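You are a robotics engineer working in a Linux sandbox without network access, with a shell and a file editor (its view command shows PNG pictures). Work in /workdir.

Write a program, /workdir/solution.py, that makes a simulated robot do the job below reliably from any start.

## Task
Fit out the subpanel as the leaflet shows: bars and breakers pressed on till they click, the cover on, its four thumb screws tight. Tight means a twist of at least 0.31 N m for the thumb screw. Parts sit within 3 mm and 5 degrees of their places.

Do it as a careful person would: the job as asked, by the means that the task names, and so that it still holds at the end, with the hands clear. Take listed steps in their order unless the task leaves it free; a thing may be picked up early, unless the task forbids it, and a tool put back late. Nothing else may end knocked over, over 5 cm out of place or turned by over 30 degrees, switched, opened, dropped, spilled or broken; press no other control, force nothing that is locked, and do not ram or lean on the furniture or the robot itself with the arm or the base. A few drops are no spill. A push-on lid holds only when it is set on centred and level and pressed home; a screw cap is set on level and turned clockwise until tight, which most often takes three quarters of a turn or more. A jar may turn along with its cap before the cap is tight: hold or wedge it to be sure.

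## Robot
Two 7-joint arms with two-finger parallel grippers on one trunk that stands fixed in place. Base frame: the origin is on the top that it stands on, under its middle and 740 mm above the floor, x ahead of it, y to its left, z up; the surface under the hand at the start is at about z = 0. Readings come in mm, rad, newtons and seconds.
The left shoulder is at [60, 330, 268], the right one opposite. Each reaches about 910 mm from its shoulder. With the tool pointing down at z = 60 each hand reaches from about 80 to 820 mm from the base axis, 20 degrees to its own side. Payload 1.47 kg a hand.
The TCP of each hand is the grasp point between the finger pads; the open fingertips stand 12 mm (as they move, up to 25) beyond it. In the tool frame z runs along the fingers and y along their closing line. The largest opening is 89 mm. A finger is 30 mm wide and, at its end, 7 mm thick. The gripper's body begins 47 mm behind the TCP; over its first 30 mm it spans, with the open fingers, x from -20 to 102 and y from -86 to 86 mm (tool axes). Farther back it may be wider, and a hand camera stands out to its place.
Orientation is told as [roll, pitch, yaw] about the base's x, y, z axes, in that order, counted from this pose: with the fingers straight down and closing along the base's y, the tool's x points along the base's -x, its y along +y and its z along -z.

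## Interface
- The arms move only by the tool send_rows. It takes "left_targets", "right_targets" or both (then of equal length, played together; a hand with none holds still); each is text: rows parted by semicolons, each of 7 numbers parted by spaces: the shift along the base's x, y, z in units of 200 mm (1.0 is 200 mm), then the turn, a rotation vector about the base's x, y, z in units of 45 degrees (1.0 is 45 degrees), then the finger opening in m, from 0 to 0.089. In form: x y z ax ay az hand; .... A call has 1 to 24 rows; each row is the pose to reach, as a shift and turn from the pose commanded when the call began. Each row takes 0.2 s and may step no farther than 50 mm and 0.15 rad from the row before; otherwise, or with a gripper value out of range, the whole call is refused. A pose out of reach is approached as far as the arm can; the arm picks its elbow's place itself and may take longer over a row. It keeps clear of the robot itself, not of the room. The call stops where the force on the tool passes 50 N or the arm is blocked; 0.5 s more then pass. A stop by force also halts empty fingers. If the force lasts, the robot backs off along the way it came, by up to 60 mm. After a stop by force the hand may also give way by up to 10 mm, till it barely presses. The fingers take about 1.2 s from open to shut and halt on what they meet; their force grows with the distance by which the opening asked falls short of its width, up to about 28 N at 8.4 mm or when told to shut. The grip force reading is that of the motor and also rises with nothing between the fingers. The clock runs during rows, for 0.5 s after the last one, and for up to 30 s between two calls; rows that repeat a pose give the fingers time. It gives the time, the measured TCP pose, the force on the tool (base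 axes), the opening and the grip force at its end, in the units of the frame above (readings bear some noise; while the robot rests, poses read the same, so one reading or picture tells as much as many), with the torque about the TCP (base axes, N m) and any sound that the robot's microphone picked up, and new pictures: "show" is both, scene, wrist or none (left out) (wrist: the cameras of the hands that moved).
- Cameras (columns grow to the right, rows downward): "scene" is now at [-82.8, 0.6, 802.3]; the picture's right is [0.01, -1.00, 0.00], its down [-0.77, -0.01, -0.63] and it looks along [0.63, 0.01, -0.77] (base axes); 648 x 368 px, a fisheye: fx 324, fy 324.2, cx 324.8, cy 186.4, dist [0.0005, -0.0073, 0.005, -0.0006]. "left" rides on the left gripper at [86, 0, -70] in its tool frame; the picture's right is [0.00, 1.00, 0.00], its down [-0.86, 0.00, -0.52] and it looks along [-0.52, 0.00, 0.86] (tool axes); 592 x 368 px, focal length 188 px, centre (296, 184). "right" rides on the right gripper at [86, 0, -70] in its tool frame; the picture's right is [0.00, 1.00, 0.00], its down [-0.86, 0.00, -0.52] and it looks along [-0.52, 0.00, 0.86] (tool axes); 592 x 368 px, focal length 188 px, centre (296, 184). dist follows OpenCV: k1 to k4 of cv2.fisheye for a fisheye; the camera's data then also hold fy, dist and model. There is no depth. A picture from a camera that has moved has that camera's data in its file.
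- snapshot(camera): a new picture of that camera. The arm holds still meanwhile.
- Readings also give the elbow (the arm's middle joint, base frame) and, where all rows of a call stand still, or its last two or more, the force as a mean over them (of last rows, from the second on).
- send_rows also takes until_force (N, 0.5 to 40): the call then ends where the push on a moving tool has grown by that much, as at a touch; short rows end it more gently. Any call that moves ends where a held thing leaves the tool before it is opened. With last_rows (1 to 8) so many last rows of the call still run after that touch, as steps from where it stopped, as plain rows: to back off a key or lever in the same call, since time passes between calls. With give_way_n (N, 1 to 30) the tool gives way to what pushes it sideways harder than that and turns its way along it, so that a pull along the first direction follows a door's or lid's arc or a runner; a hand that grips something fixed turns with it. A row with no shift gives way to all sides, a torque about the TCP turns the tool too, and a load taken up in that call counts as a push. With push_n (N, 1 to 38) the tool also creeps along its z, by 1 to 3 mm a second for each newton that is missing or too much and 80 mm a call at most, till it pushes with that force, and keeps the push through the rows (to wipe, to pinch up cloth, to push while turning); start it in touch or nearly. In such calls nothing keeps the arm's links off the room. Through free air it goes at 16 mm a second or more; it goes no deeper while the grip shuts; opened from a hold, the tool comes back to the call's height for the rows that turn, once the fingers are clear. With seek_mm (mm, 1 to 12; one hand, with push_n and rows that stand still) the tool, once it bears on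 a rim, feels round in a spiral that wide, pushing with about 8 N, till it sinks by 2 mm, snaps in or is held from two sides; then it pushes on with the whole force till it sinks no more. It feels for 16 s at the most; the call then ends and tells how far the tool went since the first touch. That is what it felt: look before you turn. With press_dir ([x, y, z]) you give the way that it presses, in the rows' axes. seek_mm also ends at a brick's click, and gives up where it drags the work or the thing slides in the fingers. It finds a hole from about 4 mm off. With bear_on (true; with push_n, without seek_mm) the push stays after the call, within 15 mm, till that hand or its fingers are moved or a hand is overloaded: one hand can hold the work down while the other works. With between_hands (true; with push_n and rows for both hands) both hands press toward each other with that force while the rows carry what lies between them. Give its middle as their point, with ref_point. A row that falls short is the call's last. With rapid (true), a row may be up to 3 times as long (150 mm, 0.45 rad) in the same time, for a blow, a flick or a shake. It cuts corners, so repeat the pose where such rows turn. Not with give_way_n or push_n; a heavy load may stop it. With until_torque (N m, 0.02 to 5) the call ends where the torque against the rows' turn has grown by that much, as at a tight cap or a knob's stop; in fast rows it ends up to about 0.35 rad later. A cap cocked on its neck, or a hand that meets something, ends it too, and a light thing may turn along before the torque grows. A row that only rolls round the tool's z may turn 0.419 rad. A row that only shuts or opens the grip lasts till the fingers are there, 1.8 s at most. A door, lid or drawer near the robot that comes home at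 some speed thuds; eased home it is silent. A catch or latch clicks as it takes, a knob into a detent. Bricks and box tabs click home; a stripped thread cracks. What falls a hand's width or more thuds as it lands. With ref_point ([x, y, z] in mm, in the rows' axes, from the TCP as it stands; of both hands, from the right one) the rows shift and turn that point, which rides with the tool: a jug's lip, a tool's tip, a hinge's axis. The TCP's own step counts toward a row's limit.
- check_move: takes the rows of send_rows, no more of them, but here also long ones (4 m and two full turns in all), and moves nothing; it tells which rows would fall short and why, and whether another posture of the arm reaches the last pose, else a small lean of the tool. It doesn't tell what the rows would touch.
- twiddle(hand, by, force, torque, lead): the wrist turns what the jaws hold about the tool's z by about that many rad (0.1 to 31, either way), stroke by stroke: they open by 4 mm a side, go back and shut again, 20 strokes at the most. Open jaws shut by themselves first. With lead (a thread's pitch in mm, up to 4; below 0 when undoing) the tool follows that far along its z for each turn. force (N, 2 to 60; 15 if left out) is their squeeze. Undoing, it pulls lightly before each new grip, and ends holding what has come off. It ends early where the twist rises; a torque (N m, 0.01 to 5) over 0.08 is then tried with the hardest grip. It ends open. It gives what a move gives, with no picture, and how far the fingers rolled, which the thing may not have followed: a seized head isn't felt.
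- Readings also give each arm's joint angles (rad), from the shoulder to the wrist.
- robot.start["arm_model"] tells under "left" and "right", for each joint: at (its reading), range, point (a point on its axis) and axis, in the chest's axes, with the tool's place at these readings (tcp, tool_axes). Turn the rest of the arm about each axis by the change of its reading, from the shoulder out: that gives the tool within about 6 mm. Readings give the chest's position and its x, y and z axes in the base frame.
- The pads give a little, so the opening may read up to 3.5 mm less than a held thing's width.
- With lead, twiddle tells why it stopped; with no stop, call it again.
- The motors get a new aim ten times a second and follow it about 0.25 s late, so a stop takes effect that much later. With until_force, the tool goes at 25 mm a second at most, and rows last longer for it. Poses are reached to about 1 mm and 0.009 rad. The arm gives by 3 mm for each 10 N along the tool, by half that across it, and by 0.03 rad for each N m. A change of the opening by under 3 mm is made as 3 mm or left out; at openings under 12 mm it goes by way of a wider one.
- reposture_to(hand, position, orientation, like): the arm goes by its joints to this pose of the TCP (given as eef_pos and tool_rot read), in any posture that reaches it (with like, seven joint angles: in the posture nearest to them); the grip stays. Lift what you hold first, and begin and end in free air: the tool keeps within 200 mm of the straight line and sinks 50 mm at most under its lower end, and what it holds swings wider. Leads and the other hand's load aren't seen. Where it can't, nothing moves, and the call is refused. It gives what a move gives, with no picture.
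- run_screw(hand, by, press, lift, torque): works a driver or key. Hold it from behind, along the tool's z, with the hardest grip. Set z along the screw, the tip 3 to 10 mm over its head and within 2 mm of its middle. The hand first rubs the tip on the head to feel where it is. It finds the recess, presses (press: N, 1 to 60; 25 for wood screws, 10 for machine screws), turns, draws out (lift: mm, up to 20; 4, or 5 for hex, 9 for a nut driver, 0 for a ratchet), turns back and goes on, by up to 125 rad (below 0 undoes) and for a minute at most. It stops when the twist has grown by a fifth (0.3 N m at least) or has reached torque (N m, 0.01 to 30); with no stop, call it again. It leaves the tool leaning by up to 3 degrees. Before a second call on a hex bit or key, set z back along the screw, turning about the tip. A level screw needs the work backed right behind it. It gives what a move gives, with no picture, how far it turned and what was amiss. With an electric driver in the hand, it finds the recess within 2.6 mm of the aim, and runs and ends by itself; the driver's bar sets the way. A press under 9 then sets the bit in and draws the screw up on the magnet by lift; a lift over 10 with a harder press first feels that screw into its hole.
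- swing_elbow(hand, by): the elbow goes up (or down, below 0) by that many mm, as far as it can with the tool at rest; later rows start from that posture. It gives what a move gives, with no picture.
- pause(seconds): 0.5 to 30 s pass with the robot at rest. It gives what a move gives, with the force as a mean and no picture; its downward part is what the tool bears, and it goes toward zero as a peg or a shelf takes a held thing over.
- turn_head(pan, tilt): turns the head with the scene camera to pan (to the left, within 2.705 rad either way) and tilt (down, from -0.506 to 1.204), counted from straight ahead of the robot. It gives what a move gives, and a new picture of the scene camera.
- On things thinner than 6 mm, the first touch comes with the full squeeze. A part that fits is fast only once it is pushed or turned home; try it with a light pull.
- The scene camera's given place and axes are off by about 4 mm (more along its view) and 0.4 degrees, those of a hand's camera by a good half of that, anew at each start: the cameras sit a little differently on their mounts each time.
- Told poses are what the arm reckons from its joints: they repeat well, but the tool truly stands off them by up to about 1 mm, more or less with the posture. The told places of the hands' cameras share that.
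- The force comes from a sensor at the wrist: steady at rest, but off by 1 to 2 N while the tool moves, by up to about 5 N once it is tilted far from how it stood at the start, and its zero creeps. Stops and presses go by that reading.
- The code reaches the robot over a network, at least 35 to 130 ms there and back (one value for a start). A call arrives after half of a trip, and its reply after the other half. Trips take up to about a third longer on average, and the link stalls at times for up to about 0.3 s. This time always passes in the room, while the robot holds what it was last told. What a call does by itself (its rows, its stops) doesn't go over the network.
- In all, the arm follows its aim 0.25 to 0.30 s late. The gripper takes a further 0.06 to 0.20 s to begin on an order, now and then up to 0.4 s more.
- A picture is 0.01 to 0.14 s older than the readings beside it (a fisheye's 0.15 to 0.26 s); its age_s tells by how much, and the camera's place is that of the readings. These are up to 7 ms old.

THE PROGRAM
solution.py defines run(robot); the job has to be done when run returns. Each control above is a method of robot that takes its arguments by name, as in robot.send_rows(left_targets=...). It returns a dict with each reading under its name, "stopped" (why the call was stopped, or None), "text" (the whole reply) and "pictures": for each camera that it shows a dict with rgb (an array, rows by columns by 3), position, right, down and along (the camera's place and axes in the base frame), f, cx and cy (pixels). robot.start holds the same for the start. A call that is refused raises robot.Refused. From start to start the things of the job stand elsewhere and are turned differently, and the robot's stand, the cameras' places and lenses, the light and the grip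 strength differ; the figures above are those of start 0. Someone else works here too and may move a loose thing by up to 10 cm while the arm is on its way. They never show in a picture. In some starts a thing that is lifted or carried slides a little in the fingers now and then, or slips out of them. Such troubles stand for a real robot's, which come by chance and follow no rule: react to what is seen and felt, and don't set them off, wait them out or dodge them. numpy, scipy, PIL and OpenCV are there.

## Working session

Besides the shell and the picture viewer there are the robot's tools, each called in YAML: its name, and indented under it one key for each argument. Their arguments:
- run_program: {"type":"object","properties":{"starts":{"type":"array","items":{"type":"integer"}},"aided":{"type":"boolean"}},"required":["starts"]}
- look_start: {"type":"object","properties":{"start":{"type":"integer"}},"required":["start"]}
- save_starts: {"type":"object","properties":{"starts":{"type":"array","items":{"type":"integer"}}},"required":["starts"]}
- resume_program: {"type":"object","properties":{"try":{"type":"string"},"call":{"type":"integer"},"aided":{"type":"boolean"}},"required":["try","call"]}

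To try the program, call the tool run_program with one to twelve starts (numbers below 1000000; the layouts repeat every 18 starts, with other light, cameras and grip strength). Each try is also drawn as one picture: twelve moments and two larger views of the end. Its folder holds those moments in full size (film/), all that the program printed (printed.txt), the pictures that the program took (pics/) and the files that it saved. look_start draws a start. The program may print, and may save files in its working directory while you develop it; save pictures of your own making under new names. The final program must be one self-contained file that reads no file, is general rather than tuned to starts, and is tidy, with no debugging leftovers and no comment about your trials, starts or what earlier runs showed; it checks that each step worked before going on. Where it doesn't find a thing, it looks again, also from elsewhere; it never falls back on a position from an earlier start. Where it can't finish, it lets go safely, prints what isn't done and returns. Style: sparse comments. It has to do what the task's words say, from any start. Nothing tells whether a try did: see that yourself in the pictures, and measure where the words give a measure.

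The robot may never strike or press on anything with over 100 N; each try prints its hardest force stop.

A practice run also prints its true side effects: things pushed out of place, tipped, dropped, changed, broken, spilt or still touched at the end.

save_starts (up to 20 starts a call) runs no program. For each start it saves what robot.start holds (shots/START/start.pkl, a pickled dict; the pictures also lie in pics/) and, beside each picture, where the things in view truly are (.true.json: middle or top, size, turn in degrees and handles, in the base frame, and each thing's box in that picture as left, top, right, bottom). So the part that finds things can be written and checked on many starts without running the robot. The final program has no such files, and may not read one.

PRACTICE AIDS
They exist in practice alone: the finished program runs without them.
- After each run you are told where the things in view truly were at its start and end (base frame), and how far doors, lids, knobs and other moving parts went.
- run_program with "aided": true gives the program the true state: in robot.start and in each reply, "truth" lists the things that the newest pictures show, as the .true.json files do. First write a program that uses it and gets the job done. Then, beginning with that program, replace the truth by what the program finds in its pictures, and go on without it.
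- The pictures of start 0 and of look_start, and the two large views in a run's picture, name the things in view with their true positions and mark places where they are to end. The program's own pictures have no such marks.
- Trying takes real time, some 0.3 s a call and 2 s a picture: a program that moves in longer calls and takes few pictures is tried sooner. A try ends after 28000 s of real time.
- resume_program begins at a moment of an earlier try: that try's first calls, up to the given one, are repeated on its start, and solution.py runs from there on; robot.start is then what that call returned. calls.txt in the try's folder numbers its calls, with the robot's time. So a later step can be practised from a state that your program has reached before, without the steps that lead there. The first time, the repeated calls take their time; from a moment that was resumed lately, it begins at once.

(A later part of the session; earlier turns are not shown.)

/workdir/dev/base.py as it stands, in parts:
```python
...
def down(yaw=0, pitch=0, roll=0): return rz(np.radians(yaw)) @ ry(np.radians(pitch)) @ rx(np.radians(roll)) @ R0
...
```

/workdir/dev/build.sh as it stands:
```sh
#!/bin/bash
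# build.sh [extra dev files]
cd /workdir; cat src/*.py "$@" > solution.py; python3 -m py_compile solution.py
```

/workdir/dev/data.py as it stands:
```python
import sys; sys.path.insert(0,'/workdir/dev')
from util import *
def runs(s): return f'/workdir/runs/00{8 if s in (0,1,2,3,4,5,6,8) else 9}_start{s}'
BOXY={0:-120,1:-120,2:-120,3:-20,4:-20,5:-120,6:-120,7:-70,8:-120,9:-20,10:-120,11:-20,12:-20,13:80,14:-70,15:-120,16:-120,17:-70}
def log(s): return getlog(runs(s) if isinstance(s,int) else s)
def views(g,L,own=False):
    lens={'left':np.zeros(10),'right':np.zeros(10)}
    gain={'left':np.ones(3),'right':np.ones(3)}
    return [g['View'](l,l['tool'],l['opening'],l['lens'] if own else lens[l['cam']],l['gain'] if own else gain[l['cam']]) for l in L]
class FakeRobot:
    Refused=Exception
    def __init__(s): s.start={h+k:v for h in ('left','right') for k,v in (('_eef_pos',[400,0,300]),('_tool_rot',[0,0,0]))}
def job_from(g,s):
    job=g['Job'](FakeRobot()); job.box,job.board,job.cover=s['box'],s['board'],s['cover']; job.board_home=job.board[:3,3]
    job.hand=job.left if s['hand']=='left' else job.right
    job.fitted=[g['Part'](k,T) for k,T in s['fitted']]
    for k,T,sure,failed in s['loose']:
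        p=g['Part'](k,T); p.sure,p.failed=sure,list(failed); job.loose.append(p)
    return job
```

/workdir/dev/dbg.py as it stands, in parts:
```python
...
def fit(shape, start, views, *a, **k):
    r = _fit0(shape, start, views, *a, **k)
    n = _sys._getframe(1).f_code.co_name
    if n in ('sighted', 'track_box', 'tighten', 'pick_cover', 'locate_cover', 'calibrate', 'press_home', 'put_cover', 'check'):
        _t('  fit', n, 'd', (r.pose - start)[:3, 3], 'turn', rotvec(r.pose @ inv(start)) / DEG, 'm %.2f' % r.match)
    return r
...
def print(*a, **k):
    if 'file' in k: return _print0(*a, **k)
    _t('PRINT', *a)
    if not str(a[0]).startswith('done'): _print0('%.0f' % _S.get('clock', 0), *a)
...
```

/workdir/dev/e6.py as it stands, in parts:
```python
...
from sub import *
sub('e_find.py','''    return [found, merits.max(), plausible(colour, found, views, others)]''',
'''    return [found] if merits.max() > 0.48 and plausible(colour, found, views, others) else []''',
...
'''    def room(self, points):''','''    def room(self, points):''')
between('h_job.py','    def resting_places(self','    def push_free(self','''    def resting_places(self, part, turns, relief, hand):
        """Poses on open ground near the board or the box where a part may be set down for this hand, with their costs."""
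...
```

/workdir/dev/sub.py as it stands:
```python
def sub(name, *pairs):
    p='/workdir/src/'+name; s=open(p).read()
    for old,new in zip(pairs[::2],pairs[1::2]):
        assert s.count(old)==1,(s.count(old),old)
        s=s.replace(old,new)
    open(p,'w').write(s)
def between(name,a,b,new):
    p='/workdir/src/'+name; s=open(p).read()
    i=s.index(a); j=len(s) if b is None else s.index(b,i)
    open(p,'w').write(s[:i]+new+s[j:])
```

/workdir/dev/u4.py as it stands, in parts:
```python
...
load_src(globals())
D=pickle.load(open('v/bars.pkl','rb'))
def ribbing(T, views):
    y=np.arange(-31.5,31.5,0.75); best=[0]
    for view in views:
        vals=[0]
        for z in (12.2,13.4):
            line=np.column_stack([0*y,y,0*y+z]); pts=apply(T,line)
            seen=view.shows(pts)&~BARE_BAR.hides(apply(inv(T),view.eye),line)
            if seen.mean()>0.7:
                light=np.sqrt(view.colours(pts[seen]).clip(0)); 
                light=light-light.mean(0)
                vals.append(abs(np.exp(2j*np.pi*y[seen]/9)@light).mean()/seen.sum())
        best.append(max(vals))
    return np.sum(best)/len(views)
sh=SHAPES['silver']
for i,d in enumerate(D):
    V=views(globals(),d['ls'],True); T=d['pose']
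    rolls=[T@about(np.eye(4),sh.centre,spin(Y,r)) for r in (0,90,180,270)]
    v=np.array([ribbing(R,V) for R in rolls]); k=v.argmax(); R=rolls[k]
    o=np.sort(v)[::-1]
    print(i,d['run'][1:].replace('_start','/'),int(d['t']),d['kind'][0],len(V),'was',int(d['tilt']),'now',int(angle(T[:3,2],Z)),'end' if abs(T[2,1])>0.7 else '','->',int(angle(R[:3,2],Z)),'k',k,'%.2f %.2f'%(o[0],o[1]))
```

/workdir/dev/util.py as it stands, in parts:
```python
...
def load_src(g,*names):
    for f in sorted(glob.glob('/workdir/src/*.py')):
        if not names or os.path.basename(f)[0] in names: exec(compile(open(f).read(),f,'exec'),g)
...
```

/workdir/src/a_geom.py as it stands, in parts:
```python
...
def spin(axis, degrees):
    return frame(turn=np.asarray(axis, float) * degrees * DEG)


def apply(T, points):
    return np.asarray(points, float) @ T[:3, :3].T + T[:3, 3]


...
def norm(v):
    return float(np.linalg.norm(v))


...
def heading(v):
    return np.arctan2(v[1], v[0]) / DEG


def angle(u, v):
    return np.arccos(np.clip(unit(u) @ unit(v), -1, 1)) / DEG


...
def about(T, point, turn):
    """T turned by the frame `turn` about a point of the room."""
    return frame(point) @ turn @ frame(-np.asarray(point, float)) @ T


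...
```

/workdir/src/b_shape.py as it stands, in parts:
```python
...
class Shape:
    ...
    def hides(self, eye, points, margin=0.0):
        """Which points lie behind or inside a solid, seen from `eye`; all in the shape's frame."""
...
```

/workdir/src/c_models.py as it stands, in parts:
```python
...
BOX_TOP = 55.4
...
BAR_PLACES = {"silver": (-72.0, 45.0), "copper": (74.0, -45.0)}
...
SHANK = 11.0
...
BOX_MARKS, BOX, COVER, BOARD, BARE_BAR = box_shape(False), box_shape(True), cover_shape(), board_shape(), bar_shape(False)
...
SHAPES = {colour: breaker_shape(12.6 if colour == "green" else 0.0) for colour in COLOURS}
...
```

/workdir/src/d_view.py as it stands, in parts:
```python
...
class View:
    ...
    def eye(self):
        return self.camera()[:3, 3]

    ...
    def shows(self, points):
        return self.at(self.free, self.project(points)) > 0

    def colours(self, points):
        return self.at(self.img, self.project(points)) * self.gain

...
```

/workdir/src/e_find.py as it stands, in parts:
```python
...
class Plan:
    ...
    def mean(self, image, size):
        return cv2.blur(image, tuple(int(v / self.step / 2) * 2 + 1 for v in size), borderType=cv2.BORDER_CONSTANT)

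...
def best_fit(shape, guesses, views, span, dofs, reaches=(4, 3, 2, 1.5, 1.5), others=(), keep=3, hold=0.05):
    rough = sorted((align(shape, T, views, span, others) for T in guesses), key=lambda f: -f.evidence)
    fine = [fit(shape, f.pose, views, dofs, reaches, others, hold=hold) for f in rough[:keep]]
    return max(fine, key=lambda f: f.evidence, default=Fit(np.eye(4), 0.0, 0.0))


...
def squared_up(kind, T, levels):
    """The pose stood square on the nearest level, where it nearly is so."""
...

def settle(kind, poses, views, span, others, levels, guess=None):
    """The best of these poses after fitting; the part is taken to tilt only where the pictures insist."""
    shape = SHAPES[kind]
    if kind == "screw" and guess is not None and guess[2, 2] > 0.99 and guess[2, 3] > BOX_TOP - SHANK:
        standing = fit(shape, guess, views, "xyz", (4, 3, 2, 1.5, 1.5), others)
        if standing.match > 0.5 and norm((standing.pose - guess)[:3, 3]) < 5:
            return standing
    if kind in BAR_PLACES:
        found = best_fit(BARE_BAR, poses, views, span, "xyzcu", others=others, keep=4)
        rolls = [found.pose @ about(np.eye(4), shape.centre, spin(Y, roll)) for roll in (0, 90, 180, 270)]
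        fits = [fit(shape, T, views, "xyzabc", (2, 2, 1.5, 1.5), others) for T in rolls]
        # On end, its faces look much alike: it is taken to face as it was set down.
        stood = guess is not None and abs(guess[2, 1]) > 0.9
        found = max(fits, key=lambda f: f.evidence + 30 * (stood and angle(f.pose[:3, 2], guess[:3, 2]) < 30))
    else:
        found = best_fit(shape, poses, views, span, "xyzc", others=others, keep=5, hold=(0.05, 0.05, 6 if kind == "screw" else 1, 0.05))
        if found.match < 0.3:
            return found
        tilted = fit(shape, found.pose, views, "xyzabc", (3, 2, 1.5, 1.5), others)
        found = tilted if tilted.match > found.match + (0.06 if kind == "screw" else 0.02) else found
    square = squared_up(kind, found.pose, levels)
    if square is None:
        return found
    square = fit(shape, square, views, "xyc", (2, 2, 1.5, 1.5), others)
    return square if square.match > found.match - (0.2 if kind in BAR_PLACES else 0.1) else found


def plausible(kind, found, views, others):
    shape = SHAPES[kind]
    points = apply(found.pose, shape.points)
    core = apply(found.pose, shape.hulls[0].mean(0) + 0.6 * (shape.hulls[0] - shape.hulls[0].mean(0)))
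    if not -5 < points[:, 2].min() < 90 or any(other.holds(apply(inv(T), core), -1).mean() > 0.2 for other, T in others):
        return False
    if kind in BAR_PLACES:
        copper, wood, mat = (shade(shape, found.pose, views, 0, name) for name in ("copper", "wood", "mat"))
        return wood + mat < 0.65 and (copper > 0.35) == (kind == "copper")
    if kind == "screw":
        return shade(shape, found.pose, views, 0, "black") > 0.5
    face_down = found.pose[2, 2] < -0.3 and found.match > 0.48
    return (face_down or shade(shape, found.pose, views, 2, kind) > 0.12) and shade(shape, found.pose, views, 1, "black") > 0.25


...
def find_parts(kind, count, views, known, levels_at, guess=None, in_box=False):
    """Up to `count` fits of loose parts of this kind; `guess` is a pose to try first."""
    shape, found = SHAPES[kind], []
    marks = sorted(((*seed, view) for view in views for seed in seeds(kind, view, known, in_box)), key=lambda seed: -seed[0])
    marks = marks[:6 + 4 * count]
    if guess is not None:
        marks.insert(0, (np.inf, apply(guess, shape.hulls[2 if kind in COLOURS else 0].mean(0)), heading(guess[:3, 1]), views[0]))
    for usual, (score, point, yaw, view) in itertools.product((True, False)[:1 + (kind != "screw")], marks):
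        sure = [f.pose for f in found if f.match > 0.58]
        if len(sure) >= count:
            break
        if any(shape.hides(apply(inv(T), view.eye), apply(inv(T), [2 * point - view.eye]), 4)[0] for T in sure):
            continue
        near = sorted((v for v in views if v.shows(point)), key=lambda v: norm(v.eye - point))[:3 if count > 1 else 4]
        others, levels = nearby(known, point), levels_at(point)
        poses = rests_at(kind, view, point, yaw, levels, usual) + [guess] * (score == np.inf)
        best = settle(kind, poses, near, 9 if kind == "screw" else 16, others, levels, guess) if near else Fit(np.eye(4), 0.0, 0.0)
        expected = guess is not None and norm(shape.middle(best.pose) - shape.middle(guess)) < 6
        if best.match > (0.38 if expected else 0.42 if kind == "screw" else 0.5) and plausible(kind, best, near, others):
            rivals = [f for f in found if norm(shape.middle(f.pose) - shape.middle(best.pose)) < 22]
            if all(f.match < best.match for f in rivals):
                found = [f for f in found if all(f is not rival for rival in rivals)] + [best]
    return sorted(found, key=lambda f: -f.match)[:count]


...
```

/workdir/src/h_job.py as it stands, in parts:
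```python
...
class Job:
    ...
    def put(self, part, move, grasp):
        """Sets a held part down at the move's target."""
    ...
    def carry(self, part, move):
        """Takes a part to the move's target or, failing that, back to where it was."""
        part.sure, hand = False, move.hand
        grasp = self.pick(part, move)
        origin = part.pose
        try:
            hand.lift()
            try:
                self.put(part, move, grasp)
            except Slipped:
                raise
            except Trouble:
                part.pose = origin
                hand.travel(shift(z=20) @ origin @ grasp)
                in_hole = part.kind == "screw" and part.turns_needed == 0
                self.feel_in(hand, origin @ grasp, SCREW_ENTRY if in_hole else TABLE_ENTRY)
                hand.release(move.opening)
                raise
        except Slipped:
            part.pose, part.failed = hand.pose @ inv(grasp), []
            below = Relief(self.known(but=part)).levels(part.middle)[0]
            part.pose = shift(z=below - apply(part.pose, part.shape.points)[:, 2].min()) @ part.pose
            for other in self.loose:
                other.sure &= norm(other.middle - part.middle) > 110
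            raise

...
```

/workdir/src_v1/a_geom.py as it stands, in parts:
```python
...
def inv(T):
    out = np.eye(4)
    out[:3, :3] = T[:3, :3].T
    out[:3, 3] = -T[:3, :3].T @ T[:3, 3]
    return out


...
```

```bash
cd /workdir && cat > /tmp/e3.py <<'EOF'
import sys; sys.path.insert(0,'dev')
from sub import sub, between
between('e_find.py', 'def settle(', 'def plausible(', '''def ribbing(T, views):
    """How strongly a bar's row of screw heads shows where this pose would have it."""
    y, best = np.arange(-31.5, 31.5, 0.75), 0.0
    for view, z in itertools.product(views, (12.2, 13.4)):
        line = np.column_stack([0 * y, y, 0 * y + z])
        seen = view.shows(apply(T, line)) & ~BARE_BAR.hides(apply(inv(T), view.eye), line)
        if seen.mean() > 0.7:
            light = np.sqrt(view.colours(apply(T, line[seen])))
            best = max(best, abs(np.exp(2j * np.pi * y[seen] / 9) @ (light - light.mean(0))).mean() / seen.sum())
    return best


def settle_bar(poses, views, others, levels, guess):
    """The best of these poses after fitting. A bar's top is where its screw heads show; if they do not, it faces down."""
    shape = SHAPES["silver"]
    rough = best_fit(BARE_BAR, poses, views, 16, "xyzcu", others=others, keep=4).pose
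    rolls = [rough @ about(np.eye(4), shape.centre, spin(Y, roll)) for roll in (0, 90, 180, 270)]
    fits = [fit(shape, T, views, "xyzabc", (2, 2, 1.5, 1.5), others) for T in rolls]
    ribs = np.array([ribbing(f.pose, views) for f in fits])
    stood = guess is not None and abs(guess[2, 1]) > 0.9
    likely = [0.07 * (angle(T[:3, 2], guess[:3, 2]) < 45) if stood else 0.15 * (T[2, 2] < -0.7) for T in rolls]
    found = fits[(ribs + likely).argmax()]
    match = found.match + 0.05 if ribs.max() > 0.3 else min(found.match, 0.57)
    square = squared_up("silver", found.pose, levels)
    if square is not None:
        square = fit(shape, square, views, "xyc", (2, 2, 1.5, 1.5), others)
        found = square if square.match > found.match - 0.22 else found
    return found._replace(match=match)


def settle(kind, poses, views, others, levels, guess):
    """The best of these poses after fitting; the part is taken to tilt only where the pictures insist."""
    if kind in BAR_PLACES:
        return settle_bar(poses, views, others, levels, guess)
    shape, screw = SHAPES[kind], kind == "screw"
    if screw and guess is not None and guess[2, 2] > 0.99 and guess[2, 3] > BOX_TOP - SHANK:
        standing = fit(shape, guess, views, "xyz", (4, 3, 2, 1.5, 1.5), others)
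        if standing.match > 0.5 and norm((standing.pose - guess)[:3, 3]) < 5:
            return standing
    found = best_fit(shape, poses, views, 9 if screw else 16, "xyzc", others=others, keep=5, hold=(0.05, 0.05, 6 if screw else 1, 0.05))
    if found.match < 0.3:
        return found
    tilted = fit(shape, found.pose, views, "xyzabc", (3, 2, 1.5, 1.5), others)
    found = tilted if tilted.match > found.match + (0.06 if screw else 0.02) else found
    square = squared_up(kind, found.pose, levels)
    if square is None:
        return found
    square = fit(shape, square, views, "xyc", (2, 2, 1.5, 1.5), others)
    return square if square.match > found.match - 0.1 else found


''')
sub('e_find.py', 'settle(kind, poses, near, 9 if kind == "screw" else 16, others, levels, guess)', 'settle(kind, poses, near, others, levels, guess)')
sub('h_job.py', '''                self.put(part, move, grasp)
''', '''                self.put(part, move, grasp)
                # A bar that was turned over on the way is looked at again: it would fit its posts upside down too.
                part.sure &= part.kind not in BAR_PLACES or origin[2, 2] > 0.7
''')
EOF
python3 /tmp/e3.py; cat > dev/u5.py <<'EOF'
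import sys; sys.path.insert(0,'/workdir/dev')
from data import *
load_src(globals())
D=pickle.load(open('v/bars.pkl','rb')); sh=SHAPES['silver']
for i,d in enumerate(D):
    if not (d['tilt']>45 or i%6==0) or 69<i<76: continue
    V=views(globals(),d['ls'],True); T=d['pose']
    f=settle_bar([T],V,[],[0.0,17.7],None); R=f.pose
    v=np.array([ribbing(R@about(np.eye(4),sh.centre,spin(Y,r)),V) for r in (0,90,180,270)])
    print(i,d['run'][1:].replace('_start','/'),int(d['t']),len(V),'end' if abs(T[2,1])>0.7 else '',int(round(angle(R[:3,2],Z))),int(heading(R[:3,2])),'m%.2f'%f.match,'%.2f %.2f'%(v[0],v[1:].max()))
EOF
python3 dev/u5.py | awk '{printf "%-48s", $0; if (NR%3==0) printf "\n"}'
```

```text
0 19/14 77 2  90 -5 m0.67 0.31 0.16             1 19/14 116 2  90 -8 m0.68 0.45 0.06            2 19/16 69 2  90 3 m0.70 1.41 0.08              
3 19/16 119 2  90 3 m0.65 1.23 0.09             4 19/16 160 2  90 3 m0.68 1.57 0.12             5 19/16 216 2  90 3 m0.64 1.18 0.05             
6 19/16 258 2  90 104 m0.62 0.36 0.10           7 19/2 73 2  90 -147 m0.76 0.84 0.07            8 19/2 114 2  90 -74 m0.57 0.20 0.05            
9 19/2 336 4  89 134 m0.48 0.20 0.05            12 19/4 71 2  0 162 m0.91 0.72 0.12             18 20/0 129 2  0 -15 m0.92 0.75 0.08            
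23 20/10 207 2  0 -18 m0.77 0.68 0.11           24 20/10 245 2  0 173 m0.71 1.09 0.13           27 20/14 87 2  90 -4 m0.57 0.47 0.06            
28 20/14 132 2  90 -8 m0.66 0.35 0.06           29 20/14 182 2 end 90 48 m0.55 0.20 0.08        30 20/14 202 2 end 90 48 m0.51 0.24 0.02        
31 20/14 244 2 end 90 -150 m0.57 0.28 0.07      32 20/14 280 2 end 90 117 m0.57 0.19 0.03       33 20/14 353 2 end 90 -59 m0.57 0.19 0.04       
34 20/16 69 2  90 2 m0.70 1.61 0.08             35 20/16 123 2  90 2 m0.67 1.59 0.13            36 20/16 166 2  90 2 m0.69 1.47 0.10            
37 20/16 266 2 end 90 102 m0.59 0.70 0.03       41 20/2 72 2  90 -147 m0.76 0.59 0.11           42 20/2 113 2  90 -74 m0.57 0.17 0.05           
43 20/2 155 2  90 179 m0.74 0.45 0.06           44 20/2 199 2 end 90 151 m0.67 0.37 0.17        45 20/2 245 2  90 -149 m0.76 0.66 0.06          
46 20/2 290 2 end 90 149 m0.71 0.54 0.03        48 20/3 66 2  0 -25 m0.89 1.25 0.14             54 20/9 123 2  0 -149 m0.92 0.77 0.07           
60 22/13 113 2  0 1 m0.95 1.80 0.20             66 22/6 147 2  0 48 m0.83 1.02 0.03             68 22/8 120 2  93 176 m0.76 1.84 0.51           
69 22/8 135 2  88 176 m0.80 1.52 0.12           78 28/100 164 2  0 179 m0.84 0.61 0.14          79 28/100 208 4  90 7 m0.82 2.39 0.15           
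80 28/100 246 2  90 -7 m0.71 1.87 0.06          81 28/100 282 2  90 -34 m0.88 1.22 0.05         82 28/100 322 2  80 -49 m0.77 0.63 0.10         
83 28/100 364 2  90 -74 m0.63 0.84 0.06         84 28/100 410 2 end 90 -31 m0.57 0.22 0.19      86 28/101 102 4  90 79 m0.57 0.19 0.14          
87 28/101 112 2  89 79 m0.57 0.19 0.11          88 28/101 122 2  89 79 m0.57 0.17 0.07          89 28/101 132 2  89 80 m0.57 0.20 0.09          
90 28/101 143 2  90 80 m0.57 0.20 0.07          91 28/101 154 2  90 79 m0.57 0.25 0.07          92 28/101 163 2  90 79 m0.57 0.18 0.08          
93 28/101 173 2  90 80 m0.57 0.22 0.08          96 28/103 142 2  0 13 m0.88 1.26 0.16           102 28/104 65 2  90 -4 m0.75 1.35 0.03          
103 28/104 110 4  90 -8 m0.67 1.69 0.13         104 28/104 126 4  90 -8 m0.67 1.60 0.11         105 28/104 160 2  90 -8 m0.74 1.22 0.11         
106 28/104 215 2  90 -8 m0.74 1.20 0.05         108 28/105 64 2  19 82 m0.89 0.83 0.11          109 28/105 96 2  90 -134 m0.69 0.77 0.17        
113 28/106 75 4  90 3 m0.65 1.31 0.06           114 28/106 134 4  90 3 m0.65 1.32 0.08          115 28/106 156 4  90 3 m0.57 0.20 0.07          
116 28/106 203 4  90 3 m0.71 0.92 0.19          117 28/106 248 4  90 3 m0.68 1.28 0.10          118 28/106 320 4  90 3 m0.67 1.13 0.20          
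119 28/106 365 2  90 0 m0.74 0.67 0.04          120 28/106 398 2  90 13 m0.68 0.87 0.06         122 28/107 94 2  90 108 m0.72 0.64 0.10         
126 28/108 77 4  24 6 m0.70 1.19 0.17           130 28/109 305 4 end 88 -179 m0.57 0.03 0.01    
```

```bash
cd /workdir && cat dev/dbg.py | head -120; dev/build.sh dev/dbg.py && python3 -c "import solution" && python3 -m pyflakes solution.py 2>&1 | head
```

```text
import pickle as _pk, time as _time, sys as _sys, traceback as _tb
np.set_printoptions(precision=1, suppress=True, linewidth=200)
_LOG, _S, _N, _JOB, _STATES = [], {}, [0], [], []
_F = open('trace.txt', 'w')
def _t(*a):
    print('%4.0f #%d' % (_S.get('clock', 0), _N[0]), *a, file=_F, flush=True)
def _who(skip=2):
    names, f = [], _sys._getframe(skip)
    while f and len(names) < 5:
        n = f.f_code.co_name
        if not n.startswith(('_', '<')) and n not in ('call', 'rows', 'run', 'install', 'move', 'slide', 'carry'): names.append(n)
        f = f.f_back
    return '<'.join(names[:4])
def _p(T):
    return '%s tilt %.0f yaw %.1f' % (T[:3, 3], angle(T[:3, 2], Z), heading(T[:3, 0]))
def lean_and_yaw(T):
    lean = unit(np.cross(-Z, T[:3, 2])) * angle(-Z, T[:3, 2]) * DEG
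    return lean, heading(-(frame(turn=-lean) @ T)[:3, 0])
_call0 = Hand.call
def _call(self, control, **a):
    _N[0] += 1
    try: r = _call0(self, control, **a)
    except Trouble as e:
        _N[0] -= 1; _t('  REFUSED', control, e); raise
    _S.update(self.shared)
    if control != 'snapshot':
        lean, yaw = lean_and_yaw(self.pose)
        extra = [l[:200] for l in r['text'].splitlines() if not l.startswith(('clock', 'left_', 'right_', 'chest', 'head', 'truth', 'pictures', 'left joints', 'right joints', 'stops so', 'hardest press'))]
        extra = [e.replace('the force on the tool changed by as much as was asked', 'TOUCH')[:(60 if 'TOUCH' in e or 'as much as' in e else 200)] for e in extra]
        _t('    .', self.name[0], _who(), self.at, 'ln', (lean[:2] / DEG).round(), 'yaw %.0f' % yaw, 'F', self.force, *(['T', (1000 * np.array(self.shared[self.name + '_torque'])).round()] if r['stopped'] else []), 'op', self.opening, *extra, 'J', (np.array(self.shared[self.name + '_joint angles']) / DEG).round().astype(int))
    return r
Hand.call = _call
_look0 = Hand.look
def _look(self):
    v = _look0(self)
    picture = self.shared['pictures'][self.name]
    _LOG.append(dict(picture, tool=self.pose, opening=self.opening, cam=self.name, lens=self.lens.copy(), gain=self.gain.copy(), tag=_who(), truth=self.shared.get('truth'), clock=self.shared['clock'], call=_N[0], joints=self.shared[self.name + '_joint angles']))
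    _t('   look', len(_LOG) - 1, self.name[0], _who())
    return v
Hand.look = _look
def _wrap(owner, name, before=None, after=None):
    f0 = owner[name] if isinstance(owner, dict) else getattr(owner, name)
    def _f(*a, **k):
        if before: before(*a, **k)
        c = _time.process_time()
        r = f0(*a, **k)
        if after: after(r, _time.process_time() - c, *a, **k)
        return r
    owner.__setitem__(name, _f) if isinstance(owner, dict) else setattr(owner, name, _f)
def _state(job):
    return dict(call=_N[0], box=job.box, board=job.board, cover=job.cover, hand=job.hand.name, lens=[h.lens.copy() for h in job.hands], gain=[h.gain.copy() for h in job.hands],
                loose=[(p.kind, p.pose, p.sure, list(p.failed)) for p in job.loose], fitted=[(p.kind, p.pose) for p in job.fitted])
def _plan(m, c, job, part, goal):
    _STATES.append(dict(_state(job), what='plan', part=job.loose.index(part), goal=goal))
    if not m: return _t('PLAN none', part.kind, _p(part.pose), 'cpu %.1f' % c)
    a, b = part.pose @ m.grasp, m.target @ m.grasp
    _t('PLAN', part.kind, _p(part.pose), '->', _p(m.target), m.hand.name, 'cost %.0f w %s op %s rel %s' % (m.cost, m.width, m.opening, m.release), 'g', m.grasp[:3, 3], 'leans %.0f %.0f' % (angle(a[:3, 2], -Z), angle(b[:3, 2], -Z)), 'cpu %.1f' % c)
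_wrap(Job, 'plan', after=_plan)
_wrap(Job, 'install', before=lambda job, kind, place: (_JOB.append(job), _STATES.append(dict(_state(job), what='install ' + kind)), _t('INSTALL', kind, place[:3, 3])))
_wrap(Job, 'install_cover', before=lambda job: (_STATES.append(dict(_state(job), what='cover')), _t('INSTALL cover')))
_wrap(Job, 'survey', after=lambda r, c, job, keep=None: (_t('SURVEY cpu %.0f board' % c, _p(job.board)), [_t('   ', p.kind, _p(p.pose)) for p in job.loose]))
_wrap(Job, 'calibrate', after=lambda r, c, job, h: _t('CAL', h.name, _p(job.box), (h.lens / LENS_DOUBT)))
_wrap(Job, 'inspect', after=lambda r, c, job, kind, point, guess=None: _t('INSPECT', kind, point, '->', r and _p(r.pose), 'cpu %.0f' % c))
_wrap(Job, 'hunt', before=lambda job, kind, point: _t('HUNT', kind))
_wrap(Job, 'push_free', before=lambda job, part, goal, limit: _t('PUSH', part.kind))
_wrap(Job, 'let_go', before=lambda job: _t('LET GO'))
_wrap(Job, 'locate_cover', after=lambda r, c, job, g: _t('COVER', r is not None and _p(r)))
_wrap(Job, 'cover_in_hand', after=lambda r, c, job, g: _t('  cover_in_hand d', (inv(r) - inv(g))[:3, 3], 'turn', rotvec(inv(r) @ g) / DEG))
_fit0 = fit
def fit(shape, start, views, *a, **k):
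    r = _fit0(shape, start, views, *a, **k)
    n = _sys._getframe(1).f_code.co_name
    if n in ('sighted', 'track_box', 'tighten', 'pick_cover', 'locate_cover', 'calibrate', 'press_home', 'put_cover', 'check'):
        _t('  fit', n, 'd', (r.pose - start)[:3, 3], 'turn', rotvec(r.pose @ inv(start)) / DEG, 'm %.2f' % r.match)
    return r
_best0 = best_fit
def best_fit(shape, guesses, *a, **k):
    r = _best0(shape, guesses, *a, **k)
    if _sys._getframe(1).f_code.co_name in ('pick', 'track_box'):
        _t('  fit', _sys._getframe(1).f_code.co_name, 'd', (r.pose - guesses[0])[:3, 3], 'turn', rotvec(r.pose @ inv(guesses[0])) / DEG, 'm %.2f' % r.match)
    return r
_wrap(globals(), 'in_hand', after=lambda r, c, kind, grasp, view: _t('  in_hand d', (inv(r) - inv(grasp))[:3, 3], 'turn', rotvec(inv(r) @ grasp) / DEG, 'm %.2f' % _fit0(SHAPES[kind], inv(r), [view.within(view.tool)], '', (1.5,)).match))
_wrap(globals(), 'find_parts', after=lambda r, c, kind, count, views, *a: count == 1 and _t('  found', kind, len(views), [('%.2f' % f.match, _p(f.pose)) for f in r], 'cpu %.0f' % c))
_wrap(globals(), 'find_tumbled', after=lambda r, c, kind, *a: _t('  tumbled', kind, [('%.2f' % f.match, _p(f.pose)) for f in r], 'cpu %.0f' % c))
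_wrap(Job, 'inspect', before=lambda job, kind, point, guess=None: _STATES.append(dict(_state(job), what='inspect', kind=kind, point=point, guess=guess, look=len(_LOG))))
_print0 = print
def print(*a, **k):
    if 'file' in k: return _print0(*a, **k)
    _t('PRINT', *a)
    if not str(a[0]).startswith('done'): _print0('%.0f' % _S.get('clock', 0), *a)
_run0 = run
def run(robot):
    try: _run0(robot)
    except Exception:
        _t(_tb.format_exc()); _print0(_tb.format_exc()[-900:])
    finally:
        _t('END'); _print0('end', _S.get('clock'), 'calls', _N[0], 'pics', len(_LOG), 'cpu %.0f' % _time.process_time())
        for l in _LOG: l['rgb'] = cv2.imencode('.png', l['rgb'])[1]
        _pk.dump(_LOG, open('log.pkl', 'wb')); _pk.dump(_STATES, open('states.pkl', 'wb'))
python3.13: No module named pyflakes
```

```bash
cd /workdir && sed -i "s/after=lambda r, c, kind, grasp, view: /after=lambda r, c, kind, grasp, view, **k: /" dev/dbg.py && dev/build.sh dev/dbg.py && python3 -c "import solution"
```

```text
(no output)
```

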